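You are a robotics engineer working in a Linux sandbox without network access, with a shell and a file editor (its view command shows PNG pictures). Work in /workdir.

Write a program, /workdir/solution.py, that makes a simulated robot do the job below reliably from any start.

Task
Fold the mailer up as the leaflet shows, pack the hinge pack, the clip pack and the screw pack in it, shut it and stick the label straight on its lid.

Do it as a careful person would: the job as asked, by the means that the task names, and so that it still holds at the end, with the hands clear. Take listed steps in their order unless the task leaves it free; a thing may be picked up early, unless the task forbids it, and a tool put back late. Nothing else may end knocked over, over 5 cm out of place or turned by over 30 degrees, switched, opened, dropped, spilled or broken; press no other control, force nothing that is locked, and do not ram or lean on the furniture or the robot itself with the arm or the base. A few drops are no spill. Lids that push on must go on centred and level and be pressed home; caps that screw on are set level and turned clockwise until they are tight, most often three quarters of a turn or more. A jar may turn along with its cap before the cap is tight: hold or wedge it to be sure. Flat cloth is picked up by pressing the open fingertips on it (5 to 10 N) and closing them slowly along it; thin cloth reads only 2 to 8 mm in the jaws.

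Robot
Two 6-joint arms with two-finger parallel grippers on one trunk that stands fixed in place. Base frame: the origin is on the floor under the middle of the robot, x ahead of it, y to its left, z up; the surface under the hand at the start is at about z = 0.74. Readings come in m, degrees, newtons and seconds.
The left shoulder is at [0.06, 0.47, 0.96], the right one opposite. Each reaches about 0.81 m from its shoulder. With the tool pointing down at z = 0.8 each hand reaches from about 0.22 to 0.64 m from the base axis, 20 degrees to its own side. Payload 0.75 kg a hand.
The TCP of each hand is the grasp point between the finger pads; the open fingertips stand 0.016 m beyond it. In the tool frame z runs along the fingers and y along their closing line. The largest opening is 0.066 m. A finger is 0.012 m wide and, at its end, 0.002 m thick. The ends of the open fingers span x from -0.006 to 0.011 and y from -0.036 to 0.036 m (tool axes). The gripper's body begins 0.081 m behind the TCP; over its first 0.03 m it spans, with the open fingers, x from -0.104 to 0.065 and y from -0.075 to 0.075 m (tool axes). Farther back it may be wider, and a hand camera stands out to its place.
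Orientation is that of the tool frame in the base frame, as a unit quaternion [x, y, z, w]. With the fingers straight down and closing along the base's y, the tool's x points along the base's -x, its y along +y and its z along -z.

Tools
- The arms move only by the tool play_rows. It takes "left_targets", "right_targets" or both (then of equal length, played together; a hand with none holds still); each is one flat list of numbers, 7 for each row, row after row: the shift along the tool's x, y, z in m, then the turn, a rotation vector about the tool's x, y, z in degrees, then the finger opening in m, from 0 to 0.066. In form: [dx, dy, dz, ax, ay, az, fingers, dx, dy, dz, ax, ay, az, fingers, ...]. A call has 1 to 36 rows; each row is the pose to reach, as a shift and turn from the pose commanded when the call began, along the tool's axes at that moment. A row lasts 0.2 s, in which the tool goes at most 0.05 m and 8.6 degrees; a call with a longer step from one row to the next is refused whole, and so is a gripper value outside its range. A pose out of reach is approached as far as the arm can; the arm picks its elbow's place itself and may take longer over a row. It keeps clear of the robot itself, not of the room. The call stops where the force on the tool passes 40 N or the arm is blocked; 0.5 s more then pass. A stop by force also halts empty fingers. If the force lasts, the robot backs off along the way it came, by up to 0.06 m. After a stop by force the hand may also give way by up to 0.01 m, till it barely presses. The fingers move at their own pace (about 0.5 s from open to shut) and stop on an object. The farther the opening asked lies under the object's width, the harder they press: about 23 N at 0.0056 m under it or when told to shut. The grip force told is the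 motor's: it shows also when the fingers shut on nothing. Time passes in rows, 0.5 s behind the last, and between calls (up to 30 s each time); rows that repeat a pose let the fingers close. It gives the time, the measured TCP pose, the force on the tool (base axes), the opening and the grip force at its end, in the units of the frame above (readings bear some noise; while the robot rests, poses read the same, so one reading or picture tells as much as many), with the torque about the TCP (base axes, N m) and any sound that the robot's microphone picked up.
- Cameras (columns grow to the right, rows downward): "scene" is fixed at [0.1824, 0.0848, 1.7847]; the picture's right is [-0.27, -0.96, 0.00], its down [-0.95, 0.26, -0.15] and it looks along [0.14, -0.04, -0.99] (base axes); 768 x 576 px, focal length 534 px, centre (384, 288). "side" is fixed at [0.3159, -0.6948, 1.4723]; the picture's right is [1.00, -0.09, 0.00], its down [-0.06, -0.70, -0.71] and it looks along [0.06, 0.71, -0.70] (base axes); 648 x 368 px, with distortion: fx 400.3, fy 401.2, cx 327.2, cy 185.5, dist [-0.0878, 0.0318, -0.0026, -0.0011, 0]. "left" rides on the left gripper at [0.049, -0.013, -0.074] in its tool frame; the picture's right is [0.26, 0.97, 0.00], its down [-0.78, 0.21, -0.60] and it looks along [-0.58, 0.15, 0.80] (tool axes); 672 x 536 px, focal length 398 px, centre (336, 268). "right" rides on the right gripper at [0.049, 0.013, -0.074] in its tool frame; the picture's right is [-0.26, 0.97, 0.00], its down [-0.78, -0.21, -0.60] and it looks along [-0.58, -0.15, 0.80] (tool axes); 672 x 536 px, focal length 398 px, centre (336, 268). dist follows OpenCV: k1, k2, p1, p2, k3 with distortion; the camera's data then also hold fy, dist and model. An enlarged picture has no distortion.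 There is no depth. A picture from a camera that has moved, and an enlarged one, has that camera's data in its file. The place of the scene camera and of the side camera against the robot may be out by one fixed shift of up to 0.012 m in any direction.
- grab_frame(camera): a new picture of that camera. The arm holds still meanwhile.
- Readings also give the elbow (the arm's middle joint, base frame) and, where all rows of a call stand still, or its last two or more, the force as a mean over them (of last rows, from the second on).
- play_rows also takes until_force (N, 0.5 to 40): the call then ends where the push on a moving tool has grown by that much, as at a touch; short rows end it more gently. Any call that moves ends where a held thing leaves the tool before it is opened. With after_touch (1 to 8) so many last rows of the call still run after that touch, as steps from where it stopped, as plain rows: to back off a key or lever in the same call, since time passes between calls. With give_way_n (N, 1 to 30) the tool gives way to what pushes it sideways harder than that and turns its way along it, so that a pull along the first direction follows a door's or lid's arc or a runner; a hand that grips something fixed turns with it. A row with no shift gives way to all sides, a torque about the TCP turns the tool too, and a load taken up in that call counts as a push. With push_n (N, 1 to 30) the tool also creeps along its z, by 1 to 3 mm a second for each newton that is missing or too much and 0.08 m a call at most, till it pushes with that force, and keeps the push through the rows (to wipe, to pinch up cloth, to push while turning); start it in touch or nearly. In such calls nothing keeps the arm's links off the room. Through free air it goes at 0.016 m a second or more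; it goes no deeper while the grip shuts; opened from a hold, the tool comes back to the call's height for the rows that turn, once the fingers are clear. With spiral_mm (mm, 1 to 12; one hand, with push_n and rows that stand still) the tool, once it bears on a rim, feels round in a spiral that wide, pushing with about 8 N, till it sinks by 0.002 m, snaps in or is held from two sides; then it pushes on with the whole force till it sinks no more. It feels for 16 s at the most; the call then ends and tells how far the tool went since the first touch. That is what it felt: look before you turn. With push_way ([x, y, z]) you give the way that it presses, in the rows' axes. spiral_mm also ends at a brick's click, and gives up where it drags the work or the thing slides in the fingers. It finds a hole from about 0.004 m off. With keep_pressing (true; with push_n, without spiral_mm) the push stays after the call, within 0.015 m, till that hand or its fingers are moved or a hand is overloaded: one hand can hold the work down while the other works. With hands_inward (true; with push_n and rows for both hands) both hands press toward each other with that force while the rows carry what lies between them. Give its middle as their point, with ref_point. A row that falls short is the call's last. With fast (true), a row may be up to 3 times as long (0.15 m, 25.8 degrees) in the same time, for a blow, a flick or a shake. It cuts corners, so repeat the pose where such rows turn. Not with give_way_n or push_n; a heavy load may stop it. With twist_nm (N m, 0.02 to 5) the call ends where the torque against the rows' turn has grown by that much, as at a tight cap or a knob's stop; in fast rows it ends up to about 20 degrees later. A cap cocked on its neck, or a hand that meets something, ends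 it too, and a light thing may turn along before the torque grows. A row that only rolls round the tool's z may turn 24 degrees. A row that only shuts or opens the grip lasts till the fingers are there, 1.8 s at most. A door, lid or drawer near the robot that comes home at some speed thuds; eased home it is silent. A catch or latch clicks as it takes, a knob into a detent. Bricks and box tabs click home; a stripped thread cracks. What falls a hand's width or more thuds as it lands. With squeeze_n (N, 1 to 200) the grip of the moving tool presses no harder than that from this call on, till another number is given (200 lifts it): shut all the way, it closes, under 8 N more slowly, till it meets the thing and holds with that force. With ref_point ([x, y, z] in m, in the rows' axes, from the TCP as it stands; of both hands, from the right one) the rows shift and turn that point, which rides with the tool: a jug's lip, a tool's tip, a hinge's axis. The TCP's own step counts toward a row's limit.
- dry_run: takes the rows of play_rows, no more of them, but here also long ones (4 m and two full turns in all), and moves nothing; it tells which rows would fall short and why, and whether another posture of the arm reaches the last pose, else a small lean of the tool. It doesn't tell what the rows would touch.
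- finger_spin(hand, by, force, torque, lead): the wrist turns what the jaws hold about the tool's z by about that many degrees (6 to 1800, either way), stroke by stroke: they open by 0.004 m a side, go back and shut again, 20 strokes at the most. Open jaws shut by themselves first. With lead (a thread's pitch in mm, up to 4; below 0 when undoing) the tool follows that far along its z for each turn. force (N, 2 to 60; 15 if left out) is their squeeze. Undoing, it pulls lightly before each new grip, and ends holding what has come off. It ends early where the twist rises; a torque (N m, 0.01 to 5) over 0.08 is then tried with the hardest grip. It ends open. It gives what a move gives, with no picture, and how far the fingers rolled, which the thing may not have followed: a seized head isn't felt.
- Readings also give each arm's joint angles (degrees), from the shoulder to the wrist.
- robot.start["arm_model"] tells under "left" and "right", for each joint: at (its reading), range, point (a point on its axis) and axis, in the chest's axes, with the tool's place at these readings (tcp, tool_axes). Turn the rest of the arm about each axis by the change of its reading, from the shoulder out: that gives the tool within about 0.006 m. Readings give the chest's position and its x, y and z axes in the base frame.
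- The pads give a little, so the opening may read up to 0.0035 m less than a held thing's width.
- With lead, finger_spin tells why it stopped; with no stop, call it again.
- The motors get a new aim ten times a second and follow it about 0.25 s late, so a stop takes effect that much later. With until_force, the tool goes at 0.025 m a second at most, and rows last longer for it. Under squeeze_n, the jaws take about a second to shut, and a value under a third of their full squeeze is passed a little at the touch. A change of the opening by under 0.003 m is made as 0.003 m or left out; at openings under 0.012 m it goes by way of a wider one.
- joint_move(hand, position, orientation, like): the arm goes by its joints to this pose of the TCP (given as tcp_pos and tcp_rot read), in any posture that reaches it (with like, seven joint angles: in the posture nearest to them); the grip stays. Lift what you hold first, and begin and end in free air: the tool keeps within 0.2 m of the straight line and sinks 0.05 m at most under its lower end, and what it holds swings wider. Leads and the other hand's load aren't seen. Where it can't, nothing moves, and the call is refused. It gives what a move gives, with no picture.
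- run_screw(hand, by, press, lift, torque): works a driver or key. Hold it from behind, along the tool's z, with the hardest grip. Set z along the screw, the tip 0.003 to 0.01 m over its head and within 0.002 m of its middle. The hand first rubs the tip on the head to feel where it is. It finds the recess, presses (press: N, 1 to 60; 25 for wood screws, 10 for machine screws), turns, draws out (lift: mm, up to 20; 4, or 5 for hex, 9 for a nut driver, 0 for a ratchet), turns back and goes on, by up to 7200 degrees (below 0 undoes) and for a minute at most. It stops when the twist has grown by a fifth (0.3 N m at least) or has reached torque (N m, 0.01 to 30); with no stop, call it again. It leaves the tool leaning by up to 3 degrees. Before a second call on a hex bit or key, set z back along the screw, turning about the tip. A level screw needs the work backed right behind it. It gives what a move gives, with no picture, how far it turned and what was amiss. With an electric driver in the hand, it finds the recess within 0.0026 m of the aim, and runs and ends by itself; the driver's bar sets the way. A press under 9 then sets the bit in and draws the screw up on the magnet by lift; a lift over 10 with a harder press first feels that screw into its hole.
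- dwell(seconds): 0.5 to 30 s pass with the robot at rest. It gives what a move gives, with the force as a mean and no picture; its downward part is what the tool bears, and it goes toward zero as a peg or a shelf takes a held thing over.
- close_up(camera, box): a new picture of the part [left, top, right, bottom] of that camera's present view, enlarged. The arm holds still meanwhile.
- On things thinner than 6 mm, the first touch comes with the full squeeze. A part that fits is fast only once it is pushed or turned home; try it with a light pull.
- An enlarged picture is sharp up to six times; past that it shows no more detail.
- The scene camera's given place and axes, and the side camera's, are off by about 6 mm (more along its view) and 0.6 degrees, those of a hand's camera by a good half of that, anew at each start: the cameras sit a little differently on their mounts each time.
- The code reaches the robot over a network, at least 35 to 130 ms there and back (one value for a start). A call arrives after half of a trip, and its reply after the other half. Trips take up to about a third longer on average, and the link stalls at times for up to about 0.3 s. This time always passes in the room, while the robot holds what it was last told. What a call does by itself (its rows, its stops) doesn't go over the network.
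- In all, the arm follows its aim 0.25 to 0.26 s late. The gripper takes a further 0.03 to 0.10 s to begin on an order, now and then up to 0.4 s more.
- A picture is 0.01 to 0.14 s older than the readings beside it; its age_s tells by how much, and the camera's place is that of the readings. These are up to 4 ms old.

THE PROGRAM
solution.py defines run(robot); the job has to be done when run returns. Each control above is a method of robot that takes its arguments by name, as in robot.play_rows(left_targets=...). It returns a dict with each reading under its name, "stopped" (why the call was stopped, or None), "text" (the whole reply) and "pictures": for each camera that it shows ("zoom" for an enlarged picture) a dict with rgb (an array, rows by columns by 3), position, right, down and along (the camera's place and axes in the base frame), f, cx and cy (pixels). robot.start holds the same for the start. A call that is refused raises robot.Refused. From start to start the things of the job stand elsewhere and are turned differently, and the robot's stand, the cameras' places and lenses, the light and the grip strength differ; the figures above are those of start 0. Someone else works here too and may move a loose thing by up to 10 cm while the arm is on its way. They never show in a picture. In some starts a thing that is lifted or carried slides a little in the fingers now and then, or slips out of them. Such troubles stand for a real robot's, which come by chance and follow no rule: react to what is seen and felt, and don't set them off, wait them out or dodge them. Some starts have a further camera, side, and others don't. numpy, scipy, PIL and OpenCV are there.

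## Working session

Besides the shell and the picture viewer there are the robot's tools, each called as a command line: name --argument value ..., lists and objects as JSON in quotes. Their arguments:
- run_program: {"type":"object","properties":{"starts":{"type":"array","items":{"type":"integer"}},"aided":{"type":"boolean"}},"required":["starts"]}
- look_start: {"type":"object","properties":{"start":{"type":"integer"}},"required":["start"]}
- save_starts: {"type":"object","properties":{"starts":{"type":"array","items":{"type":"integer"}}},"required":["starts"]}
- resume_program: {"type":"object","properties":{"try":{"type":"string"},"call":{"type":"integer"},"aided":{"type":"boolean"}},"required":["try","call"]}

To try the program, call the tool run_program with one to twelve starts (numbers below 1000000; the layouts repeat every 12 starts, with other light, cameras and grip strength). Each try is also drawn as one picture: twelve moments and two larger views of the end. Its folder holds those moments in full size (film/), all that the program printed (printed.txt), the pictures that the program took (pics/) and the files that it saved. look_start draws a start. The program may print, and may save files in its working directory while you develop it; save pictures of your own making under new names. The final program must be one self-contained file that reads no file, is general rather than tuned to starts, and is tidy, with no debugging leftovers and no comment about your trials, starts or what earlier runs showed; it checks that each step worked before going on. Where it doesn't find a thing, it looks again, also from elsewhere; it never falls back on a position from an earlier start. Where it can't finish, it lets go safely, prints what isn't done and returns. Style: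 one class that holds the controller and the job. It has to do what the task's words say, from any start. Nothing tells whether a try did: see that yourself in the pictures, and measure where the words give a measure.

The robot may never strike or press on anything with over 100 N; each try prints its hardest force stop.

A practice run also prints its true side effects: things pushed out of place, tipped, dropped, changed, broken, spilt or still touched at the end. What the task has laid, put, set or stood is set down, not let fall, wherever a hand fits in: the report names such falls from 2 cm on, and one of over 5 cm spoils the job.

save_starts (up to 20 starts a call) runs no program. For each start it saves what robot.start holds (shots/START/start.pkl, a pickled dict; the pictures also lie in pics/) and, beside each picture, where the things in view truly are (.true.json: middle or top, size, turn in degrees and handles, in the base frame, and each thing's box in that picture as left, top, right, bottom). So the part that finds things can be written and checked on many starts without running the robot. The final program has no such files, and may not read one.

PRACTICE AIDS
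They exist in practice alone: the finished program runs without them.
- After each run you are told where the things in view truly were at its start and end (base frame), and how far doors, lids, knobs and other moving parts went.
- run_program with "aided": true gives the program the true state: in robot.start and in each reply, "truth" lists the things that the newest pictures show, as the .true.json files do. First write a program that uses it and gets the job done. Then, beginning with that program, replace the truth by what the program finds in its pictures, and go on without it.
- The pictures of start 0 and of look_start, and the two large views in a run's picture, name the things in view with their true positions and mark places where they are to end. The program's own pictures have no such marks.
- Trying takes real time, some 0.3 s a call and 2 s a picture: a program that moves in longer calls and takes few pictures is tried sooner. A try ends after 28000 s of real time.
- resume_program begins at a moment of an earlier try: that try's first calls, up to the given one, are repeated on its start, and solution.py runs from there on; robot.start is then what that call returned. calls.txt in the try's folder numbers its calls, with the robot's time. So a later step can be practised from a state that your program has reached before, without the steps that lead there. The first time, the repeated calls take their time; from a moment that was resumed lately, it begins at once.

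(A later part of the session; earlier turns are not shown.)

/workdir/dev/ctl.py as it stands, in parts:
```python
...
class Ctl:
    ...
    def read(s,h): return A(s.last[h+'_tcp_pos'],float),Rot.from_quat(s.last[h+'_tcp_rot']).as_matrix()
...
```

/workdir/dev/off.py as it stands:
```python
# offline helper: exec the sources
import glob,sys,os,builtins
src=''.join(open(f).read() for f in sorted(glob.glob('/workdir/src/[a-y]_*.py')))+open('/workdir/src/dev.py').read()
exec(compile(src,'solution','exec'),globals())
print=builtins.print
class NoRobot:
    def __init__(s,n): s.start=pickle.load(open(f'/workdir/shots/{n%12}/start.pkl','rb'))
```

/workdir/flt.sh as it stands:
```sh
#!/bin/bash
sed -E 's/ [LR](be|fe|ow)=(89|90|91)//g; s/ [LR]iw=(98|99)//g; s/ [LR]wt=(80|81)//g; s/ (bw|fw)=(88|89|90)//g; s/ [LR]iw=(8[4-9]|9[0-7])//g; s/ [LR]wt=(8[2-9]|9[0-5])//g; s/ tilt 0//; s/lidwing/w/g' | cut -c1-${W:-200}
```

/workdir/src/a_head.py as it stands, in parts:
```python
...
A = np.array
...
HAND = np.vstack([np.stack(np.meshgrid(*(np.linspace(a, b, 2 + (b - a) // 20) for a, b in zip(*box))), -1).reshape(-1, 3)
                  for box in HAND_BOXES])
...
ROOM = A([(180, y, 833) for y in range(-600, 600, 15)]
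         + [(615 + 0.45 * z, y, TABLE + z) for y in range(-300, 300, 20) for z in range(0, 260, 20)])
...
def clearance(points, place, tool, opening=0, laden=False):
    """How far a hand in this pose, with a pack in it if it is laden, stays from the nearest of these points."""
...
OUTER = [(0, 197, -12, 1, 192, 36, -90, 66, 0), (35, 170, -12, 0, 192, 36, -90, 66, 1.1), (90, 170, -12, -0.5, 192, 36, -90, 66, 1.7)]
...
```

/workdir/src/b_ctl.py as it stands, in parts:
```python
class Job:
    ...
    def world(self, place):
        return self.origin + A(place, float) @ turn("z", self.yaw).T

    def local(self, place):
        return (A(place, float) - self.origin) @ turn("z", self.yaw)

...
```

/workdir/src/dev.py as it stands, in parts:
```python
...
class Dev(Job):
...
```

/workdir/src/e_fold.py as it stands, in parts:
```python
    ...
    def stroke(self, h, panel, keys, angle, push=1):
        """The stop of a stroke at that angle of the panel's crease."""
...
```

```bash
cd /workdir && cat src/f_pack.py src/g_shut.py
```

```text
    # ------------------------------------------------------------------ the packs
    def find_pack(self, view, name):
        """Where a view shows a pack: its foot in the base frame, its yaw and its size as it lies; or None."""
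        channel, least, (length, width, height), _ = PACKS[name]
        own = view.soft[..., channel]
        mask = (own - np.delete(view.soft, channel, 2).max(2)) / (own + 20) > least
        mask = cv2.morphologyEx(mask.astype(np.uint8), cv2.MORPH_CLOSE, np.ones((7, 7), np.uint8))
        ways, found = A([turn("z", angle)[:2, 0] for angle in range(0, 360, 10)]).T, []
        for blob in cv2.findContours(mask, cv2.RETR_EXTERNAL, cv2.CHAIN_APPROX_SIMPLE)[0]:
            pixels = cv2.convexHull(blob)[:, 0] + 0.5
            outline = view.point(pixels, self.table + height)
            middle, area = outline.mean(0), cv2.contourArea(outline[:, :2].astype(np.float32))
            if not (0.25 < area / (length * width) < 3 and 170 < middle[0] < 760 and abs(middle[1]) < 640):
                continue
            scale = norm(middle - view.place) / view.f
            for size, yaw in product(A([(length, width, height), (length, height, width)]), (0, 60, 120)):
                def misfit(x):
                    corners = (CUBE * size) @ turn("z", x[2]).T + [x[0], x[1], self.table]
                    return scale * ((view.pixel(corners) @ ways).max(0) - (pixels @ ways).max(0) - 0.5)
                fit = least_squares(misfit, [*middle[:2], yaw], loss="cauchy", f_scale=1.5, max_nfev=30)
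                found.append((fit.cost + 25 * (size[2] > height), A([*fit.x[:2], self.table]), fit.x[2], size))
        self.cost = min(found, key=lambda f: f[0])[0] if found else None
        return min(found, key=lambda f: f[0])[1:] if found else None

    def locate(self, name):
        """Notes where a pack lies, by the scene camera or else by the left hand's from several places."""
        for vantage in (None, (400, 570), (430, 150), (300, 300), (430, 400), (280, 500), (330, 0)):
            if vantage:
                self.fly(left=(self.local([*vantage, self.table + 220]), pointing(-self.yaw, 85), 66))
            seen = self.find_pack(self.scene_view(), name)
            seen = seen and self.find_pack(self.scene_view(seen[0], 300), name)
            seen = seen or self.find_pack(self.hand_view("left"), name)
            if seen:
                self.packs[name] = seen
                print('locate', name, seen, self.cost)
                return
        raise Trouble(f"the {name} is not to be seen")

    def pack_top(self, name):
        """Points on a pack's top, in the base frame."""
        foot, yaw, size = self.packs[name]
        return foot + (PACK_TOP * size) @ turn("z", yaw).T

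    def in_mailer(self, name):
        return (abs(self.local(self.packs[name][0])[:2]) < [90, 54]).all()

    def stowed(self, name):
        """Whether a pack lies at its place in the mailer and leaves room for wings and tuck flap."""
        top = self.local(self.pack_top(name))[:, :2]
        return (abs(top - [0, 10]) < [82, 46]).all() and norm(top.mean(0) - PACKS[name][3]) < 16

    def slide_pack(self, h, name):
        """Slides a pack by a fingertip on its top: in the mailer to its place, else to a free spot near by."""
        foot, _, size = self.packs[name]
        start, points = self.local(foot) + size * UP, self.obstacles(h, name)
        if self.in_mailer(name):
            tracks = [np.linspace(start, [*PACKS[name][3], start[2]], 3) + 3 * UP]
        else:
            tracks = [np.linspace(start, self.local([x, y, self.table + size[2]]), 5)
                      for x in range(320, 561, 20) for y in range(290, 471, 20)]
        track = min(tracks, key=lambda track: norm(track[-1] - start) + 4 * sum(
            max(0, 65 - norm(points - place).min()) for place in track[1:]))
        tools = [pointing(azimuth - self.yaw, pitch, 180) for pitch in (78, 62) for azimuth in (-35, 0, -70, 35, -105)]
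        tool = max(tools, key=lambda tool: min(min(20, clearance(points, place, tool)) - 30 * (not self.easy(h, place, tool))
                                               for place in track))
        print('slide', name, self.world(track[0]), self.world(track[-1]))
        self.drag({h: (track, tool)}, 6)

    def make_room(self):
        """Slides packs aside that lie where the mailer's left end is to be folded."""
        for name in PACKS:
            for _ in range(3):
                self.locate(name)
                if not (abs(self.pack_top(name)[:, :2] - [430, 0]) < [140, 234]).all(1).any():
                    break
                self.slide_pack("left", name)
                self.park("left")

    def grasp_for(self, h, name):
        """Fingertip place and tool axes with which a hand can take a pack by its long sides, or None."""
        foot, yaw, size = self.packs[name]
        place, points = self.local(foot) + (size[2] - 11 + 3 * self.in_mailer(name)) * UP, self.obstacles(h, name)

        def ease(tool):
            joints = [self.solve(h, place + way, tool) for way in (0, 62 * UP + 12 * tool[:, 0])]
            if any(q is None for q in joints):
                return -1
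            return min(12, clearance(points, place, tool, size[1] + 20), *(min(q[2] - 20, q[4] - 10, 175 - abs(q[5])) for q in joints))

        tool = max((pointing(yaw - self.yaw + flip, pitch, 180) for pitch in (72, 81, 62) for flip in (0, 180)), key=ease)
        return (place, tool) if ease(tool) > 3 else None

    def holding(self, h, name):
        if abs(self.opening(h) + 1.5 - self.packs[name][2][1]) > 5:
            raise Trouble(f"the {name} is not in the fingers")

    def close_in(self, h, name):
        """Brings a hand over a pack and checks its place from there; gives the grasp, or None if there is none."""
        for _ in range(4):
            grasp, (foot, yaw, _) = self.grasp_for(h, name), self.packs[name]
            if grasp is None:
                return None
            self.fly(**{h: (grasp[0] + 62 * UP + 12 * grasp[1][:, 0], grasp[1], 66)})
            self.call("dwell", seconds=0.5)
            seen = self.find_pack(self.hand_view(h), name)
            if seen is None:
                raise Trouble(f"the {name} is not where it was")
            self.packs[name] = seen
            print('seen', name, seen, self.cost, seen[0] - foot)
            if norm(seen[0] - foot) < 14 and abs(wrap(seen[1] - yaw, 180)) < 20:
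                return self.grasp_for(h, name)
        raise Trouble(f"the {name} keeps moving")

    def take_pack(self, h, name, place, tool):
        """Grips a pack gently and lifts it clear."""
        self.fly(**{h: (place + 26 * UP, tool, self.packs[name][2][1] + 20)})
        self.settle(h, within=1.5)
        self.go(h, (place,), step=10)
        if self.lag(h)[2] > 4:
            raise Trouble(f"a finger came down on the {name}")
        self.go(h, (None, None, 0), (None,), (None,), squeeze_n=12)
        self.holding(h, name)
        self.go(h, (place + (34 + 42 * self.in_mailer(name)) * UP,), step=12)
        self.holding(h, name)

    def carry_pack(self, h, name):
        """Carries a pack to beside the mailer, where the hand has room to turn."""
        joints = [self.goal[h]] + [row[0] for row in self.route(h, A([270 * SIDE[h], -45, 55]), pointing(90, 88, 180), 0, name)]
        self.play({h: [(a + (b - a) * k / 3, 0, 0 * UP) for a, b in zip(joints, joints[1:]) for k in (1, 2, 3)]})
        self.holding(h, name)

    def put_pack(self, h, name):
        """Sets a pack down at its place in the mailer, the hand leaning off the side wall."""
        (x, y), size = PACKS[name][3], self.packs[name][2]
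        place, tool = A([x, y, size[2] - 8 + abs(x) / 12]), turn("y", -x / 4) @ pointing(90, 72, 180)
        above = place + 68 * UP + [0, -16, 0]
        self.go(h, ([180 * SIDE[h], -40, above[2] + 6], pointing(90, 82, 180)), step=20)
        self.holding(h, name)
        self.check_place()
        self.go(h, (above, tool), step=20)
        self.holding(h, name)
        self.go(h, (place + 24 * UP,), step=15)
        self.settle(h, within=1.2)
        self.go(h, (place,), (None, None, None, -3 * UP), step=6)
        self.holding(h, name)
        self.go(h, (None, None, size[1] + 6, 0 * UP), (None,))
        self.go(h, (place - 25 * tool[:, 2],), (above + 15 * UP,), step=12)

    def set_down(self, h):
        """Lowers what a hand may hold till it bears on something."""
        while self.grip[h] == 0 and self.opening(h) > 10 and self.aim(h)[0][2] > 9 and self.lag(h)[2] < 5:
            self.go(h, (self.aim(h)[0] - 6 * UP,))

    def stow(self, h, name):
        """Puts a pack into the mailer, or slides it if the fingers have no room round it."""
        self.laid.discard(name)
        grasp = self.close_in(h, name)
        if grasp is None:
            self.slide_pack(h, name)
        else:
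            try:
                self.take_pack(h, name, *grasp)
                self.carry_pack(h, name)
                self.put_pack(h, name)
            except Trouble:
                self.set_down(h)
                raise
        self.laid.add(name)

    # ------------------------------------------------------------------ the lid
    def crease_wing(self, h, angle):
        """Pushes a wing over while the other hand, astride the front wall, presses on the floor."""
        holder, stops = OTHER[h], []
        for y, z, pitch in ((-62, 85, 72), (-61, 28, 75), (-65, 13, 86), (-66, 3, 90)):
            place, tool = posed(holder, (0, y, z), 90, pitch, 82)
            stops.append((place, turn("y", 7 * SIDE[holder]) @ tool, 56))
        self.fly(**{holder: stops[0]})
        self.settle(holder, within=3)
        self.go(holder, *stops[1:3], step=15)
        self.settle(holder, within=1.5)
        self.go(holder, stops[3], (None, None, None, -22 * UP), step=6)
        self.ang('held')
        self.push_over(h, ("wing", SIDE[h]), WING, angle, 14, 7)
        self.go(holder, (None, None, None, 0 * UP), *stops[2::-1], step=15)

    def crease_tuck(self, h, angle):
        """Clamps the tuck flap by its corner and turns it about its crease."""
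        def stop(angle, opening, back=0):
            axes, shift, _ = panels({**self.folds, "tuck": angle})["tuck"]
            place, tool = posed(h, (52, 238, 1.5), 208, 0, -90)
            return axes @ (place - back * tool[:, 2]) + shift, axes @ tool, opening

        start, rest = self.folds["tuck"], SET * angle
        self.fly(**{h: stop(start, 36, 60)})
        self.go(h, stop(start, 36), step=20)
        self.settle(h, within=1.5)
        self.go(h, stop(start, 0), (None,), squeeze_n=12)
        self.ang('clamped')
        self.go(h, *[(*stop(a, 0), [0, 0.8, 0]) for a in np.linspace(start, angle, 20)[1:]])
        self.call("dwell", seconds=4)
        self.ang('tuck')
        self.go(h, *[(*stop(a, 0), 0 * UP) for a in np.linspace(angle, rest, 8)[1:]])
        self.go(h, stop(rest, 26), (None,), stop(rest, 26, 60))
        self.folds["tuck"] = rest

    def shut_stops(self, h, keys):
        stops = []
        for lid, y, pitch, opening, push_y, push_z in keys:
            tool = turn("y", 14 * SIDE[h]) @ pointing(90, pitch, -90 * SIDE[h])
            far = spot({"back": 91, "lid": lid - 1}, "lid", -8 * SIDE[h], y, 0)
            stops.append((far - opening / 2 * tool[:, 1] * np.sign(tool[1, 1]), tool, opening, A([0, push_y, push_z])))
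        return stops

    def pinch_stop(self, h, lid, tuck):
        """The stop at which the fingertips hold lid and tuck flap at these angles."""
        folds = {"back": 91, "lid": lid - 1, "tuck": tuck}
        _, y, z = spot(folds, "lid", 0, 176, 0) - spot(folds, "tuck", 0, 254, 0)
        pitch = 92 - np.degrees(np.arctan2(z, y))
        return self.shut_stops(h, [(lid, 176, pitch, min(66, np.hypot(y, z)), -0.2, -0.3 - (lid - 46) / 12)])[0]

    def tuck_in(self, h, most):
        """Tips the lid forward and pinches the tuck flap in, to that angle, as it nears the front wall.

        Till then the other hand holds the mailer by the outer half of its side wall's top, clear of the wing."""
        holder, tipped = OTHER[h], self.folds["lid"] > 35
        self.press(16, inward=[-1.3 * SIDE[holder], 0, 0], **{holder: (*posed(holder, (95, -30, 61), 180, 24), 28)})
        self.ang('held')
        stops = self.shut_stops(h, STRADDLE[1:2] if tipped else TIP_LID)
        self.fly(**{h: (stops[0][0] + 55 * UP, *stops[0][1:3])})
        self.go(h, stops[0], step=20)
        for stop in stops[1:]:
            self.go(h, stop, step=8)
            if self.lag(h)[2] > 14:
                raise Trouble("the lid does not go down")
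        if not tipped:
            self.call("dwell", seconds=8)
            self.ang('tipped')
        self.go(h, *self.shut_stops(h, STRADDLE[2:] if tipped else STRADDLE), step=12)
        self.ang('rest')
        for tuck in np.linspace(72, most, 8):
            place, tool, opening, push = self.pinch_stop(h, 47, tuck)
            self.go(h, (place, tool, None, push), (place, tool, opening), squeeze_n=20)
        self.ang('pinched')
        self.go(h, self.pinch_stop(h, 54, most), self.pinch_stop(h, 61, most), step=5)
        self.ang('61')
        self.release(holder, up=8)
        self.back_off(holder)
        self.ang('free')
        self.go(h, self.pinch_stop(h, 66, most - 3), self.pinch_stop(h, 70, most - 10), step=5)
        self.ang('70')

    def shut_lid(self, h, attempt):
        """Gets the tuck flap behind the front wall and presses the lid home."""
        stops = self.shut_stops(h, PRESS_LID)
        if self.folds["lid"] < 68:
            self.tuck_in(h, 128 + 4 * attempt)
        else:
            stops = stops[2:]
            self.fly(**{h: (stops[0][0] + 50 * UP, *stops[0][1:3])})
        self.go(h, *stops, step=5)
        self.call("dwell", seconds=8)
        self.ang('shut')
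        self.release(h, up=50)
        self.folds.update(LID_STATES[-1])

    def look_aside(self, panel, y, z, pitch):
        """Measures a crease from the left side, as a view from above does not show how high its panel stands."""
        self.fly(left=(*posed("left", (190, y, z), 180, pitch), 66))
        self.call("dwell", seconds=0.5)
        frame = self.origin, self.yaw
        self.fit(self.hand_view("left"), [panel])
        self.origin, self.yaw = frame
        return self.folds[panel]

    def lid_is_shut(self):
        self.folds.update(LID_STATES[-1])
        self.look_aside("lid", -25, 135, 55)
        self.look()
        return self.folds["lid"] > 82
```

```bash
cd /workdir && cat src/h_label.py src/i_job.py src/z_run.py src/dev.py dev/full.py; cat b.sh r.sh sm.sh seg.sh pic.sh
```

```text
    # ------------------------------------------------------------------ the label
    def seek_label(self, view):
        """Where a scene view best shows a white label on a dark feeder, as a label pose."""
        colours, grid = self.plan_view(view, self.table + FEEDER_HEIGHT, 2.5)
        white = np.log(cv2.morphologyEx(colours.min(2), cv2.MORPH_CLOSE, np.ones((5, 5), np.uint8)) + 15)
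        white = cv2.copyMakeBorder(white, *[45] * 4, cv2.BORDER_REPLICATE)
        near = np.uint8((abs(grid - [470, -380]) < [190, 200]).all(-1))     # within the right hand's reach
        offsets, best = np.moveaxis(np.mgrid[-45:46, -45:46], 0, -1) * 2.5, (-np.inf,)
        for yaw in range(0, 360, 5):
            x, y = np.moveaxis(offsets @ turn("z", yaw)[:2, :2], -1, 0)
            label = (abs(x) < 28) & (abs(y) < 41)
            parts = (x > 33) & (x < 55) & (abs(y - 25) < 38), (x < -33) & (x > -55) & (abs(y - 25) < 38), (abs(x) < 50) & (abs(y - 68) < 22)
            light, *dark = (cv2.matchTemplate(white, np.float32(part / part.sum()), cv2.TM_CCORR) for part in (label, *parts))
            _, score, _, (j, i) = cv2.minMaxLoc(light - np.max(dark, 0), near)
            best = max(best, (score, *grid[i, j], yaw))
        self.cost = best[0]
        return A([*best[1:3], self.table + FEEDER_HEIGHT, wrap(best[3]), 0, 0])

    @staticmethod
    def label_axes(pose):
        return turn("z", pose[3]) @ turn("x", -pose[4]) @ turn("y", pose[5])

    def fit_label(self, view, guess, spread, start=-50):
        """Fits the label's pose (base place, yaw, dip, roll) to its outline from `start` along it on; None if it isn't there."""
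        scale = view.f / norm(guess[:3] - view.place)
        white = np.log(cv2.morphologyEx(view.soft[..., 2], cv2.MORPH_CLOSE, np.ones((2 * int(1.5 * scale) + 3,) * 2, np.uint8)) + 15)
        rim, out = LABEL_RIM[LABEL_RIM[:, 1] > start], LABEL_OUT[LABEL_RIM[:, 1] > start]

        def misfit(pose):
            error = ((view.pixel(pose[:3] + rim @ self.label_axes(pose).T) - at) * normal).sum(1)[fall > 0.1]
            return np.r_[np.arcsinh(error / (reach / 6)), (pose - guess) / spread]

        pose = guess
        for reach in np.maximum(3, scale * A([14, 10, 5, 2, 1])):
            axes = self.label_axes(pose)
            at, normal, fall = view.edges(white, pose[:3] + rim @ axes.T, np.cross(UP, out) @ axes.T, out @ axes.T, reach)
            pose = least_squares(misfit, pose, max_nfev=20).x
        self.cost = (abs(misfit(pose)[:-6]) < 1.7).sum() / len(rim)
        return pose if (abs(misfit(pose)[:-6]) < 1.7).sum() > 0.55 * len(rim) else None

    def take_label(self, h):
        """Grips the label by the end that stands out over its feeder and peels it off."""
        def grasp(pose, y, z, opening=None):
            axes = turn("z", pose[3] - self.yaw)
            return self.local(pose[:3]) + axes @ [0, y, z], axes @ pointing(90, 28, 90), opening

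        pose = self.seek_label(self.scene_view())
        pose = self.fit_label(self.scene_view(pose[:3], 260), pose, A([8, 8, 0.5, 8, 0.5, 0.5]))
        if pose is None:
            raise Trouble("the label is not on its feeder")
        print('label', pose, self.cost)
        self.rebend(h, -1)
        self.fly(**{h: grasp(pose, -55, 38, 66)})
        self.settle(h, within=2)
        pose = self.fit_label(self.hand_view(h), pose, A([8, 8, 8, 3, 3, 3]))
        if pose is None:
            raise Trouble("the hand's camera does not show the label")
        print('label', pose, self.cost)
        self.go(h, grasp(pose, -56, 13, 30), step=12)
        self.settle(h, within=1.5)
        self.go(h, grasp(pose, -29, 2), step=7)
        self.settle(h, within=1.2)
        self.go(h, (None, None, 0), (None,), (None,), squeeze_n=15)
        self.go(h, *[grasp(pose, y, z) for y, z in ((-26, 12), (-20, 30), (-13, 60), (-13, 95))], step=6)

    def aim_label(self, h):
        """Holds the label over its place on the lid, steering by the scene camera."""
        place, yaw, bias = LABEL_PLACE + [0, -16, 50], 0, np.zeros(3)
        self.fly(**{h: (place + 30 * UP, pointing(90, 28, 90))})
        for _ in range(5):
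            self.go(h, (place, pointing(90 + yaw, 28, 90)), step=12)
            self.settle(h)
            self.fit(self.scene_view(self.world([0, 0, 30]), 420))
            tip, tool = self.pose(h)
            guess = np.r_[self.world(tip + 23 * tool[:, 2] - 2.5 * UP) + bias, self.yaw + yaw, 35, 0]
            pose = self.fit_label(self.scene_view(guess[:3], 240), guess, A([8, 8, 1, 5, 1, 1]), -12)
            if pose is None:
                raise Trouble("the label is not in the fingers")
            far = self.local(pose[:3] + 42.5 * self.label_axes(pose)[:, 1])
            miss, askew = (LABEL_PLACE + [0, 41, 0] - far) * [1, 1, 0], wrap(self.yaw - pose[3])
            print('aim', pose, self.cost, miss, askew); self.ang()
            if norm(miss) < 2 and abs(askew) < 0.8:
                return
            bias += pose[:3] - guess[:3]
            place, yaw = (far + miss + turn("z", askew) @ (tip - far)) * [1, 1, 0] + place * UP, yaw + askew
        if norm(miss) > 4 or abs(askew) > 2:
            raise Trouble("the label cannot be held over its place")

    def lay_label(self, h):
        """Lays the label down from its far edge on; the other hand holds it there while the finger is drawn out."""
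        over = self.aim(h)[0] * [1, 1, 0] + LABEL_PLACE * UP
        self.go(h, *[(over + [0, y, z],) for y, z in ((0, 37), (-4, 30), (-8.5, 21), (-11, 12), (-12, 6))], step=3)
        self.press(8, **{OTHER[h]: (LABEL_PLACE + [0, 18, 3], pointing(90 + 90 * SIDE[OTHER[h]], 62))})
        self.go(h, (None, None, 7), (None,), (over + [0, -22, 8],), step=3)
        self.go(h, (over + [0, -34, 12],), step=5)
        self.go(h, (over + [25, -34, 30],), (over + [60, -22, 80],), step=15)
        self.release(OTHER[h], up=70)

    def dab_label(self, h):
        """Presses the label down all over; rubbing would shift the mailer."""
        tool = pointing(90, 84)
        self.fly(**{h: (LABEL_PLACE + [0, 34, 30], tool, 0)})
        for opening, places in ((0, (34, 11, -11, -34)), (44, (-35, -12, 12, 35))):
            for y in places:
                above = LABEL_PLACE + [0, y, 12]
                self.go(h, (above, tool, opening), (None,), step=12)
                self.settle(h, within=2.5)
                self.go(h, (above - 12 * UP,), (None, None, None, -11 * UP), *[(None,)] * 5, (None, None, None, 0 * UP), (above,), step=6)
        self.go(h, (above + 50 * UP,))

    def labelled(self):
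        """Whether the label lies straight on the lid, clear of its edges."""
        guess = np.r_[self.world(LABEL_PLACE), self.yaw, 0, 0]
        pose = self.fit_label(self.scene_view(guess[:3], 240), guess, A([8, 8, 0.5, 5, 1, 1]))
        print('labelled', None if pose is None else (self.local(pose[:3]), wrap(pose[3] - self.yaw)), self.cost)
        return pose is not None and abs(wrap(pose[3] - self.yaw)) < 4 and abs(self.local(pose[:3])[1] - LABEL_PLACE[1]) < 9

    def stick_label(self):
        self.take_label("right")
        self.aim_label("right")
        self.lay_label("right")

    # ------------------------------------------------------------------ the job
    def achieve(self, what, where, step, done, *doubtful, holder=None, tries=4):
        """Does a step, with the mailer at that place and held down, till a look at it shows that it has worked."""
        self.todo = what
        for attempt in self.attempts(what, tries):
            try:
                self.bring(where)
                if holder:
                    self.hold_end(holder)
                    self.ang('held', holder)
                step(attempt)
                if holder:
                    self.release(holder, up=max(40, 85 - self.aim(holder)[0][2]))
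            except Trouble as trouble:
                print(f"Trouble with {what}: {trouble}")
                self.let_go()
            self.look(*doubtful)
            if done():
                return
        raise Trouble(f"{tries} tries did not do it")

    def fold_end(self, h, where):
        """Folds the ears of one end in and rolls its side wall over them."""
        side = SIDE[h]
        self.achieve(f"the {h} ears", where, lambda attempt: self.fold_ears(h, attempt), lambda: self.ears_in(h),
                     *[(name, side) for name in EARS], "front", "back", holder=OTHER[h])
        self.achieve(f"the {h} side wall", where, lambda attempt: self.raise_side(h, attempt),
                     lambda: self.folds["outer", side] > 42, ("outer", side), holder=OTHER[h])
        self.achieve(f"the {h} inner wall", where, lambda attempt: self.close_side(h, attempt),
                     lambda: side in self.locked and self.folds["outer", side] > 80, ("outer", side), holder=OTHER[h])
        self.folds.update(side_folds(side, SIDE_STATES[-1]), front=90.0, back=89.0)

    def fold_tray(self):
        self.achieve("raising the lid", HOME, self.lift_back, lambda: self.folds["back"] > 25, "back")
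        self.achieve("the front wall", LEFT_WORK, self.raise_front, lambda: self.folds["front"] > 84, "front")
        self.achieve("the back wall", LEFT_WORK, self.crease_back, lambda: self.folds["back"] > 83, "back")
        self.fold_end("left", LEFT_WORK)
        self.fold_end("right", RIGHT_WORK)

    def pack(self, name):
        def done():
            self.locate(name)
            return name in self.laid and self.stowed(name)

        self.locate(name)
        self.achieve(f"the {name}", RIGHT_WORK, lambda _: self.stow("left", name), done, tries=6)

    def shut(self):
        self.achieve("the tuck flap", RIGHT_WORK, lambda attempt: self.crease_tuck("left", 116 + 5 * attempt),
                     lambda: self.look_aside("tuck", 45, 170, 50) > 50, holder="right")
        for h in HANDS:
            self.achieve(f"the {h} wing", RIGHT_WORK, lambda attempt: self.crease_wing(h, 170 + 2 * attempt),
                         lambda: self.folds["wing", SIDE[h]] > 78, ("wing", SIDE[h]))
        self.achieve("shutting the lid", RIGHT_WORK, lambda attempt: self.shut_lid("left", attempt),
                     self.lid_is_shut, "lid")

    def work(self):
        self.todo = "finding the blank"
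        self.get_ready()
        self.view_room()
        self.make_room()
        self.fold_tray()
        for name in PACKS:
            self.pack(name)
        self.shut()
        self.achieve("the label", LABEL_WORK, lambda _: self.stick_label(), self.labelled)
        self.achieve("pressing the label down", LABEL_WORK, lambda _: self.dab_label("left"), self.lid_is_shut)
        self.park(*HANDS)

    def finish(self):
        """Does the job; where it cannot be finished, lets go and tells what is left."""
        try:
            self.work()
        except Trouble as trouble:
            print(f"Not done: {self.todo} and all that follows ({trouble}).")
            self.let_go()
            with suppress(Trouble):
                self.park(*HANDS)
        else:
            print("The mailer is folded, packed, shut and labelled.")


def run(robot):
    Job(robot).finish()

import pickle, os, time, traceback
np.set_printoptions(precision=2, suppress=True, linewidth=200)
def print(*a):
    with open('log.txt', 'a') as f: f.write(' '.join(map(str, a)) + '\n')
def _enc(o):
    if isinstance(o,View): return {'__view__':{k:v for k,v in vars(o).items() if k!='soft'}}
    if isinstance(o,dict): return {k:_enc(v) for k,v in o.items()}
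    if isinstance(o,(list,tuple)): return type(o)(_enc(v) for v in o)
    return o
def _dec(o):
    if isinstance(o,dict):
        if '__view__' in o:
            v=View.__new__(View); v.hand=None; v.__dict__.update(o['__view__']); v.soft=cv2.GaussianBlur(v.rgb.astype(np.float32),(0,0),0.7); return v
        return {k:_dec(v) for k,v in o.items()}
    if isinstance(o,(list,tuple)): return type(o)(_dec(v) for v in o)
    return o
def dump(o,p): pickle.dump(_enc(o),open(p,'wb'))
def undump(p): return _dec(pickle.load(open(p,'rb')))
AB={'left':'L','right':'R','front':'f','back':'b','outer':'o','inner':'i','wall':'w','top':'t','ear':'e'}
class Dev(Job):
    def __init__(s, robot, load=None):
        s.T={}; s.n=0; s.k=0; s.t0=time.time()
        if load:
            s.folds={}; s.room=ROOM; s.clicks=0; s.locked=set(); s.laid=set(); s.packs={}; s.bent={h:1 for h in HANDS}; s.__dict__.update(undump(load)); s.folds={**dict.fromkeys(list(PANELS)[1:],0.),**s.folds}; s.robot=robot; s.k=0; s.trace=0; s.t0=time.time()
        else:
            super().__init__(robot); s.cams=dict(robot.start['pictures'])
            for t in robot.start.get('truth') or []: s.T[t['name']]=dict(t,t=0)
    def call(s,name,**a):
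        r=super().call(name,**a); s.n+=1
        for t in r.get('truth') or []: s.T[t['name']]=dict(t,t=s.now['t'])
        if r.get('stopped'): print('STOP',s.n,r['stopped'])
        for l in r.get('text','').split('\n'):
            if name not in ('grab_frame','close_up') and l.strip() and not l.startswith(('t:','left_','right_','left joints','right joints','chest','truth','stops so far','stopped in')): print('TEXT',s.n,s.now['t'],l[:200])
        return r
    def play(s,plans,*a,**k):
        for h,p in plans.items():
            Q=A([r[0] for r in p])
            if abs(Q[:,4]).min()<18 and not k.get('fast'): print('near singular',s.n,h,Q[abs(Q[:,4]).argmin()].round())
        try: super().play(plans,*a,**k)
        finally:
            if not k.get('fast'):
                print(f"~ {s.n} t={s.now['t']:.1f} "+' | '.join(f"{h[0]} p={s.pose(h)[0].round(1)} e={s.lag(h).round(1)} F={s.push[h].round(1)} op={s.opening(h):.0f}" for h in HANDS if h in plans or norm(s.push[h])>0))
    def check(s,name):
        d={k:v for k,v in s.__dict__.items() if k!='robot'}; dump(d,f'ck_{name}.pkl'); print(f'== checkpoint {name} call {s.n} t={s.now["t"]}')
    def show(s,tag,*hs):
        for h in hs:
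            p,R=s.pose(h); a,Ra=s.aim(h)
            print(f"{tag} t={s.now['t']} {h[0]} p={np.round(p,1)} err={np.round(p-a,1)} rot={np.round(rotvec(R@Ra.T),1)} op={s.opening(h):.1f}")
    def snap(s,name,cams=('scene',),at=(0,30,30),size=420):
        s.k+=1
        for c in cams:
            if c in HANDS: p=s.call('grab_frame',camera=c)['pictures'][c]
            else:
                C=View(s.cams[c]); P=s.world(at); u,v=C.pixel(P); hh,ww=C.rgb.shape[:2]
                w=min(size*C.f/norm(P-C.place)/2,ww/2,hh/2*4/3); h=w*.75; u=np.clip(u,w,ww-w); v=np.clip(v,h,hh-h)
                p=s.call('close_up',camera=c,box=[int(u-w),int(v-h),int(u+w),int(v+h)])['pictures']['zoom']
            cv2.imwrite(f's{s.k:03d}_{name}_{c}.png'.replace(' ','_'),p['rgb'][:,:,::-1])
        s.state(name)
    def state(s,tag=''):
        o=[]
        for n,t in sorted(s.T.items()):
            if 'now' in t and t['t']>=s.now['t']-.01 and abs(t['now'])>.5: o.append(''.join(AB.get(w,w) for w in n.split()[1:])+f"={t['now']:.0f}")
        m=s.T.get('mailer')
        if m: print(f'  #{s.k}',tag,'box',np.round(s.local(A(m['centre'])*1000)),round(wrap(m['yaw']-s.yaw)),'tilt',m['tilt'],'' if m['t']>=s.now['t']-.01 else '(old)',' '.join(o))
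def run(robot):
    try: main(robot)
    except Exception: print("\n".join(l[:160] for l in traceback.format_exc().split("\n") if "^^" not in l))
def lower(place,tool,g):
    y=tool[:,1]*np.sign(tool[2,1]); return A(place,float)+y*(g/2+2)
def _ang(s,tag='',*cams):
    if not s.T: return
    s.snap(str(tag),cams=[c for c in ('side','scene') if c in s.cams]+list(cams),size=440)
Dev.ang=_ang
def _angle(s,name):
    s.call('grab_frame',camera='scene'); t=s.T.get('mailer '+name)
    return round(t['now'],1) if t and t['t']>=s.now['t']-.01 else None
Dev.angle=_angle
NAMES={'front':'front wall','back':'back wall','lid':'lid','tuck':'tuck flap'}
for m_,n_ in ((-1,'left'),(1,'right')):
    for k_,t_ in (('front ear','front ear'),('back ear','back ear'),('wing','lid wing'),('outer','outer wall'),('top','wall top'),('inner','inner wall')): NAMES[k_,m_]=n_+' '+t_
def _true(s): return {k:s.T['mailer '+n]['now'] for k,n in NAMES.items() if 'mailer '+n in s.T and s.T['mailer '+n]['t']>=s.now['t']-.01}
Dev.true=_true
def _keep(s,name,view,doubt=()):
    s.k+=1; cv2.imwrite(f's{s.k:03d}_{name}.png',view.rgb[:,:,::-1])
    dump(dict(hid=s.hidden(view),doubt=doubt,view=view,T=s.T,true=s.true(),origin=s.origin,yaw=s.yaw,folds=dict(s.folds),table=s.table),f'g{s.k:03d}_{name}.pkl')
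Dev.keep=_keep
def load(robot,name='cal',run='024'):
    import glob
    F=[(abs(undump(f)['now']['t']-robot.start['t']),f) for f in glob.glob(f'/workdir/runs/{run}_start*/ck_{name}.pkl')]
    print('load',min(F)); return Dev(robot,load=min(F)[1])
def _fit(j,v,doubt=()):
    before=j.origin,j.yaw,dict(j.folds); j.lastview=None
    q=Job.fit(j,v,doubt); j.lastq=q
    if j.T:
        after=j.origin,j.yaw,j.folds; j.origin,j.yaw,j.folds=before
        j.call("grab_frame",camera="scene"); j.keep('_'.join(map(nm,doubt))[:30] or 'look',v,doubt); j.origin,j.yaw,j.folds=after; j.state('look')
    else:
        j.k+=1; cv2.imwrite(f's{j.k:03d}_look.png',v.rgb[:,:,::-1])
        dump(dict(hid=j.hidden(v),doubt=doubt,view=v,T={},true={},origin=before[0],yaw=before[1],folds=before[2],table=j.table),f'g{j.k:03d}_look.pkl')
    T=j.true()
    print('     fit',round(q,3),j.origin[:2].round(1),round(j.yaw,1),' '.join(f"{nm(k)}={a:.0f}"+(f"({T[k]:.0f})" if k in T else '') for k,a in j.folds.items() if k in doubt or k in ('front','back') or (k[0] in ('top','inner') and ('outer',k[1]) in doubt)))
    return q
Dev.fit=_fit
def nm(k): return k if isinstance(k,str) else k[0].replace(' ear','E')+'LR'[k[1]>0]

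class Enough(Exception): pass
def _attempts(j,what,tries):
    skip=getattr(j,'skip',None); first=0
    if getattr(j,'ending',0): raise Enough
    if skip: j.skip=None; first=int(skip[-1])
    if getattr(j,'until',None) and j.until in what: j.ending=1
    for a in range(first,tries):
        print('=====',what,a,j.n,j.now['t']); j.check(f'{what}{a}'.replace(' ','_')); yield a
Dev.attempts=_attempts
def _skipper(name):
    def f(j,*a,**k):
        skip=getattr(j,'skip',None)
        if skip and not (name=='achieve' and a[0].replace(' ','_')==skip[:-1]): return
        return getattr(Job,name)(j,*a,**k)
    setattr(Dev,name,f)
for n_ in ('achieve','get_ready','view_room','make_room','locate'): _skipper(n_)
def resume(robot,until=None):
    import glob
    F=sorted((abs(float(l.split('t=')[1])-robot.start['t']),f,l.split()[2]) for f in glob.glob('/workdir/runs/*/log.txt') if f>'/workdir/runs/089' for l in open(f) if l.startswith('== checkpoint') and l.split()[2][-1].isdigit())
    T=robot.start['t']; G=[]
    for d,f,n in F:
        if d>40: break
        c=undump(os.path.dirname(f)+f'/ck_{n}.pkl'); L=open(os.path.dirname(f)+'/calls.txt').read().split('\n') if os.path.exists(os.path.dirname(f)+'/calls.txt') else []
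        if any(l.startswith(f"{c['n']} {T:.1f} s") for l in L): G.append((d,os.path.dirname(f)+f'/ck_{n}.pkl',n))
    F=G
    print('resume',F[0]); j=Dev(robot,load=F[0][1]); j.skip=F[0][2]; j.until=until; j.ending=0
    return j
def finish(j):
    try: j.work(); print('ALL DONE')
    except Enough: print('ENOUGH')
    except Trouble as t:
        print('NOT DONE',j.todo,t); j.let_go()
    j.snap('end',size=400); j.check('end')
def main(robot):
    finish(Dev(robot))
#!/bin/bash
cd /workdir; cat src/[a-y]_*.py src/dev.py $1 > solution.py; python3 -m py_compile solution.py; date +%T
#!/bin/bash
# r.sh 'until' : build a solution that resumes at the matching checkpoint and stops after that step
cd /workdir; echo "def main(robot):
    finish(resume(robot, ${1:+\"$1\"}))" > dev/r.py; ./b.sh dev/r.py
#!/bin/bash
# summary of all starts of a run number
cd /workdir; for d in $(ls -d runs/$1_start* | sort -V); do echo "--- $d"; grep -E '^=====|^Trouble|^NOT DONE|^ALL DONE|Error|^labelled|^clicks [^2]|^slide|STOP.*(force|block)' $d/log.txt | sed -E 's/^===== (the )?(.*) 0 [0-9]+ [0-9.]+$/\2;/; s/^===== (the )?(.*) ([1-9]) ([0-9]+) [0-9.]+$/**\2 \3@\4;/' | cut -c1-150 | tr '\n' ' ' | sed -E 's/raising the lid; front wall; back wall;/walls;/; s/(left|right) ears; (left|right) side wall; (left|right) inner wall;/\1 end;/g'; echo; done
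#!/bin/bash
# [T=1] seg.sh run_start 'from pattern' nlines
cd /workdir; grep -v '^== check' runs/$1/log.txt | grep -v "^${T:+ZZ}~" | sed -n "/$2/,\$p" | head -${3:-40} | ./flt.sh | cut -c1-${W:-165}
#!/bin/bash
# pic.sh run_start cols width glob... -> tmp/a.png
cd /workdir/runs/$1; c=$2; w=$3; shift 3; python3 ../../dev/mont.py ../../tmp/a.png $c $w $(for g in "$@"; do ls $g 2>/dev/null; done)
```

```bash
cd /workdir && cp -r src tmp/src_099 && T=1 W=170 ./seg.sh 099_start26 '===== the right side wall 0' 32; ls runs/099_start26 | head -80 | tr '\n' ' '; cat dev/reach.py | head -60
```

```text
===== the right side wall 0 388 714.9
~ 390 t=720.8 l p=[-102.1  -16.4   10.4] e=[ 0.9 -2.4 -0.6] F=[0. 0. 0.] op=60
~ 391 t=721.6 l p=[-103.1  -14.3   10.5] e=[-0.1 -0.3 -0.5] F=[0. 0. 0.] op=60
~ 392 t=723.4 l p=[-103.2  -14.2    2.8] e=[-0.2 -0.2 -0.2] F=[  0.   0. -20.] op=59
~ 394 t=726.9 l p=[-103.3  -14.2    2.8] e=[-0.3 -0.2 -0.2] F=[  0.   0. -20.] op=59 | r p=[188.2  -7.7  11.5] e=[-0.8  0.3  0.9] F=[0. 0. 0.] op=66
~ 395 t=727.7 l p=[-103.3  -14.2    2.8] e=[-0.3 -0.2 -0.2] F=[  0.   0. -20.] op=59 | r p=[188.5  -8.3   9.8] e=[-0.5 -0.3 -0.8] F=[0. 0. 0.] op=66
~ 396 t=729.1 l p=[-103.3  -14.1    2.6] e=[-0.3 -0.1 -0.4] F=[  0.   0. -20.] op=60 | r p=[189.8  -9.8   4.3] e=[ 1.7 -1.8 -0.3] F=[ 0.  0. -4.] op=66
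~ 397 t=730.5 l p=[-102.8  -14.4    2.5] e=[ 0.2 -0.4 -0.5] F=[  2.4  -0.  -20. ] op=58 | r p=[181.7  -8.6   4.7] e=[ 1.7 -0.6  0.4] F=[-3.   0.  -1.5] op=66
~ 398 t=731.5 l p=[-102.8  -14.4    2.5] e=[ 0.2 -0.4 -0.5] F=[  2.4  -0.  -20. ] op=58 | r p=[179.5  -9.3   4.7] e=[-0.5 -1.3  0.3] F=[-3.  0. -5.] op=66
~ 399 t=732.6 l p=[-102.   -14.8    2.4] e=[ 1.  -0.8 -0.6] F=[  3.2  -0.  -20. ] op=57 | r p=[179.4  -9.    4.7] e=[-0.6 -1.   0.4] F=[-4.  0.  0.] op=66
~ 400 t=737.0 l p=[-103.   -14.8    2.6] e=[-0.  -0.8 -0.4] F=[  1.9  -0.  -20. ] op=59 | r p=[163.   -9.6  45.6] e=[ 0.9 -1.6 -0.4] F=[-2.4  0.  -0.8] op=66
crank 4.0 -0.3 0.6 [ 0.9  -1.6  -0.43]
~ 401 t=738.2 l p=[-103.3  -14.6    2.8] e=[-0.3 -0.6 -0.2] F=[  0.  -0. -20.] op=60 | r p=[189.4  -7.6  46. ] e=[ 0.4  0.4 -0. ] F=[0. 0. 0.] op=66
STOP 402 stopped in row 28 (right hand): the force on the tool passed its limit at 51 N (the readings are from after the stop); the commanded pose is now the measured one
Trouble with the right side wall: stopped in row 28 (right hand): the force on the tool passed its limit at 51 N (the readings are from after the stop); the commanded pos
~ 403 t=751.6 l p=[-100.4  -18.8   85.2] e=[2.8 2.4 7.6] F=[0. 0. 0.] op=66
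~ 404 t=754.0 r p=[267.1  -7.7 130.8] e=[ 0.7 -1.2 -2.7] F=[0. 0. 0.] op=66
     fit 0.972 [377.3  38.1] -87.5 front=90 back=88 outerR=3 topR=2 innerR=4
===== the right side wall 1 408 759.4
~ 410 t=767.0 l p=[-103.5  -13.1   11.7] e=[-0.5  0.9  0.7] F=[0. 0. 0.] op=60
~ 411 t=767.9 l p=[-103.8  -14.    10.6] e=[-0.8  0.  -0.4] F=[0. 0. 0.] op=60
~ 412 t=768.8 l p=[-103.4  -14.9    9.1] e=[-0.4 -0.9 -1.9] F=[0. 0. 0.] op=60
~ 413 t=769.6 l p=[-103.7  -16.4   10.4] e=[-0.7 -2.4 -0.6] F=[0. 0. 0.] op=60
~ 414 t=770.4 l p=[-102.1  -13.2   10.7] e=[ 0.9  0.8 -0.3] F=[0. 0. 0.] op=60
~ 415 t=772.2 l p=[-102.3  -13.3    2.7] e=[ 0.7  0.7 -0.3] F=[  0.   0. -20.] op=60
~ 417 t=775.7 l p=[-102.3  -13.3    2.6] e=[ 0.7  0.7 -0.4] F=[  0.   0. -20.] op=60 | r p=[188.3  -7.6  10.6] e=[-0.7  0.4 -0. ] F=[0. 0. 0.] op=66
~ 418 t=777.2 l p=[-102.3  -13.2    2.6] e=[ 0.7  0.8 -0.4] F=[  0.   0. -20.] op=60 | r p=[189.6  -9.5   4.2] e=[ 1.5 -1.5 -0.4] F=[ 0.  0. -4.] op=66
~ 419 t=778.7 l p=[-101.6  -13.     2.3] e=[ 1.4  1.  -0.7] F=[  2.4  -0.  -20. ] op=58 | r p=[182.7  -8.2   4.5] e=[ 2.7 -0.2  0.3] F=[-3.   0.  -1.5] op=66
~ 420 t=779.7 l p=[-101.6  -13.     2.3] e=[ 1.4  1.  -0.7] F=[  2.4  -0.  -20. ] op=58 | r p=[179.8  -8.3   4.5] e=[-0.2 -0.3  0.3] F=[-3.  0. -5.] op=66
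~ 421 t=780.8 l p=[-101.3  -13.3    2.3] e=[ 1.7  0.7 -0.7] F=[  3.6  -0.  -20. ] op=58 | r p=[176.5  -9.4   4.9] e=[-3.5 -1.4  0.7] F=[-4.5  0.   0. ] op=66
~ 422 t=785.2 l p=[-101.5  -13.4    2.2] e=[ 1.5  0.6 -0.8] F=[  2.1  -0.  -20. ] op=59 | r p=[154.1 -12.   46.5] e=[-5.1 -4.   0.6] F=[-2.6  0.  -1. ] op=66
crank 4.5 -0.4 3.5 [-5.08 -4.05  0.64]
calls.txt ck_end.pkl ck_raising_the_lid0.pkl ck_the_back_wall0.pkl ck_the_front_wall0.pkl ck_the_left_ears0.pkl ck_the_left_inner_wall0.pkl ck_the_left_side_wall0.pkl ck_the_right_ears0.pkl ck_the_right_side_wall0.pkl ck_the_right_side_wall1.pkl ck_the_right_side_wall2.pkl ck_the_right_side_wall3.pkl film film.png g001_look.pkl g002_look.pkl g003_look.pkl g004_look.pkl g005_look.pkl g006_look.pkl g007_look.pkl g008_look.pkl g009_look.pkl g010_look.pkl g011_look.pkl g012_look.pkl g013_look.pkl log.txt pics printed.txt s001_look.png s002_look.png s003_look.png s004_look.png s005_look.png s006_look.png s007_look.png s008_look.png s009_look.png s010_look.png s011_look.png s012_look.png s013_look.png s014_end_scene.png solution.py exec(open('/workdir/dev/off.py').read())
import copy
class K(Job):
    def __init__(s,where,yaw=-90,folds={}):
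        super().__init__(NoRobot(0)); s.origin=A([*where,740.]); s.yaw=yaw; s.folds.update(folds); s.adrift=set(); s.rec=[]; s.park(*HANDS); s.rec=[]
    def call(s,name,**a): return {'stopped':None,'text':''}
    def joints(s,h): return s.goal[h] if h in s.goal else super().joints(h)
    def opening(s,h): return s.grip[h]
    def ang(s,*a): pass
    show=ang
    def route(s,h,place,tool,grip=None,load=None):
        s.reach(h,place,tool)
        q=s.reach(h,place,tool)
        if q is None: raise Trouble('reach')
        return [(q,s.grip[h] if grip is None else grip,np.zeros(3))]
    def play(s,plans,ways=None,**o):
        for h,p in plans.items():
            for r in p: s.rec.append((h,r[0]))
            s.goal[h],s.grip[h],s.push[h]=p[-1]
W={'front':91,'back':88}
E2={**W,**{(n,m):85 for n in EARS for m in (-1,1)}}
L={**E2,**side_folds(-1,(90,90,90))}; T={**L,**side_folds(1,(90,90,90))}
def held(h,f):
    def g(j): j.hold_end(h); f(j)
    return g
STEPS={'low':(LEFT_WORK,{**E2,**side_folds(-1,(50,33,74))},held('right',lambda j:j.close_side('left',0))),'lowR':(RIGHT_WORK,{**L,**side_folds(1,(50,33,74))},held('left',lambda j:j.close_side('right',0))),'dab':(LABEL_WORK,T,lambda j:j.dab_label('left')),'lift':(HOME,{},lambda j:j.lift_back(0)),'front':(LEFT_WORK,{'back':46},lambda j:j.raise_front(0)),'back':(LEFT_WORK,{'back':46,'front':91},lambda j:j.crease_back(0)),
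'earsL':(LEFT_WORK,W,held('right',lambda j:j.fold_ears('left',0))),'sideL':(LEFT_WORK,E2,held('right',lambda j:(j.raise_side('left',0),j.close_side('left',0)))),
'earsR':(RIGHT_WORK,{**W,**side_folds(-1,(90,90,90))},held('left',lambda j:j.fold_ears('right',0))),'sideR':(RIGHT_WORK,L,held('left',lambda j:(j.raise_side('right',0),j.close_side('right',0)))),
'tuck':(RIGHT_WORK,T,lambda j:j.crease_tuck('left',116)),'wingL':(RIGHT_WORK,T,lambda j:j.crease_wing('left',170)),'wingR':(RIGHT_WORK,T,lambda j:j.crease_wing('right',170)),'shut':(RIGHT_WORK,T,lambda j:j.shut_lid('left',0))}
if __name__=='__main__':
  print=builtins.print
  for name,(where,folds,f) in STEPS.items():
    if sys.argv[1:] and name not in sys.argv[1:]: continue
    o=[]
    for d in [(0,0,0),(12,0,0),(-12,0,0),(0,12,0),(0,-12,0),(0,0,5),(0,0,-5),(10,10,7),(10,-10,-7)]:
        j=K(where+d[:2],-90+d[2],folds); sv=sys.stdout; sys.stdout=open(os.devnull,'w')
        try: f(j); Q=A([q for h,q in j.rec]); r=f"{Q[:,2].min():3.0f}/{abs(Q[:,4]).min():2.0f}/{np.delete(np.minimum(Q-JOINT_MIN,JOINT_MAX-Q),2,1).min():2.0f}"
        except Trouble as t: r='   FAIL  '
        sys.stdout=sv; o.append(r)
    print(f'{name:6}',' '.join(o))
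```

```bash
cd /workdir && cat dev/off.py | head -30; cat > dev/fc.py <<'E'
exec(open('/workdir/dev/off.py').read())
import glob
print=builtins.print
for f in sorted(glob.glob('/workdir/runs/099_start*/ck_raising_the_lid0.pkl')):
    j=Dev(None,load=f); room=j.room[len(ROOM):len(ROOM)+81]
    o=[]
    for y in (40,60,80,100):
        j.origin=A([380,y,j.table]); j.yaw=-90
        place,tool=j.stroke('right',('outer',1),OUTER,0)[:2]
        pts=j.local(np.vstack([room-[0,0,k] for k in (0,25,50)]))
        o.append(round(clearance(pts,place+[30,0,0],tool,66)))
    print(f.split('/')[3],room.min(0).round(),room.max(0).round(),o)
H=j.world(place+[30,0,0]+HAND@tool.T); L=H[H[:,2]<j.table+85]; print(L.min(0)-j.origin,L.max(0)-j.origin)
E
python3 dev/fc.py
```

```text
# offline helper: exec the sources
import glob,sys,os,builtins
src=''.join(open(f).read() for f in sorted(glob.glob('/workdir/src/[a-y]_*.py')))+open('/workdir/src/dev.py').read()
exec(compile(src,'solution','exec'),globals())
print=builtins.print
class NoRobot:
    def __init__(s,n): s.start=pickle.load(open(f'/workdir/shots/{n%12}/start.pkl','rb'))
099_start24 [ 442. -408.  815.] [ 581. -269.  815.] [16, 23, 32, 44]
099_start25 [ 392. -437.  815.] [ 551. -277.  815.] [11, 18, 26, 37]
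099_start26 [ 347. -404.  815.] [ 477. -274.  815.] [0, 0, 11, 27]
099_start27 [ 487. -421.  815.] [ 617. -291.  815.] [60, 69, 71, 75]
099_start29 [ 490. -401.  815.] [ 637. -254.  815.] [50, 62, 64, 67]
099_start30 [ 413. -424.  814.] [ 577. -261.  814.] [17, 30, 40, 50]
099_start31 [ 412. -502.  814.] [ 571. -342.  814.] [47, 56, 66, 77]
099_start32 [ 375. -401.  814.] [ 505. -271.  814.] [0, 0, 5, 21]
099_start33 [ 492. -499.  815.] [ 651. -340.  815.] [102, 108, 115, 121]
[-111.31 -357.92   20.42] [  68.34 -201.19   84.71]
```

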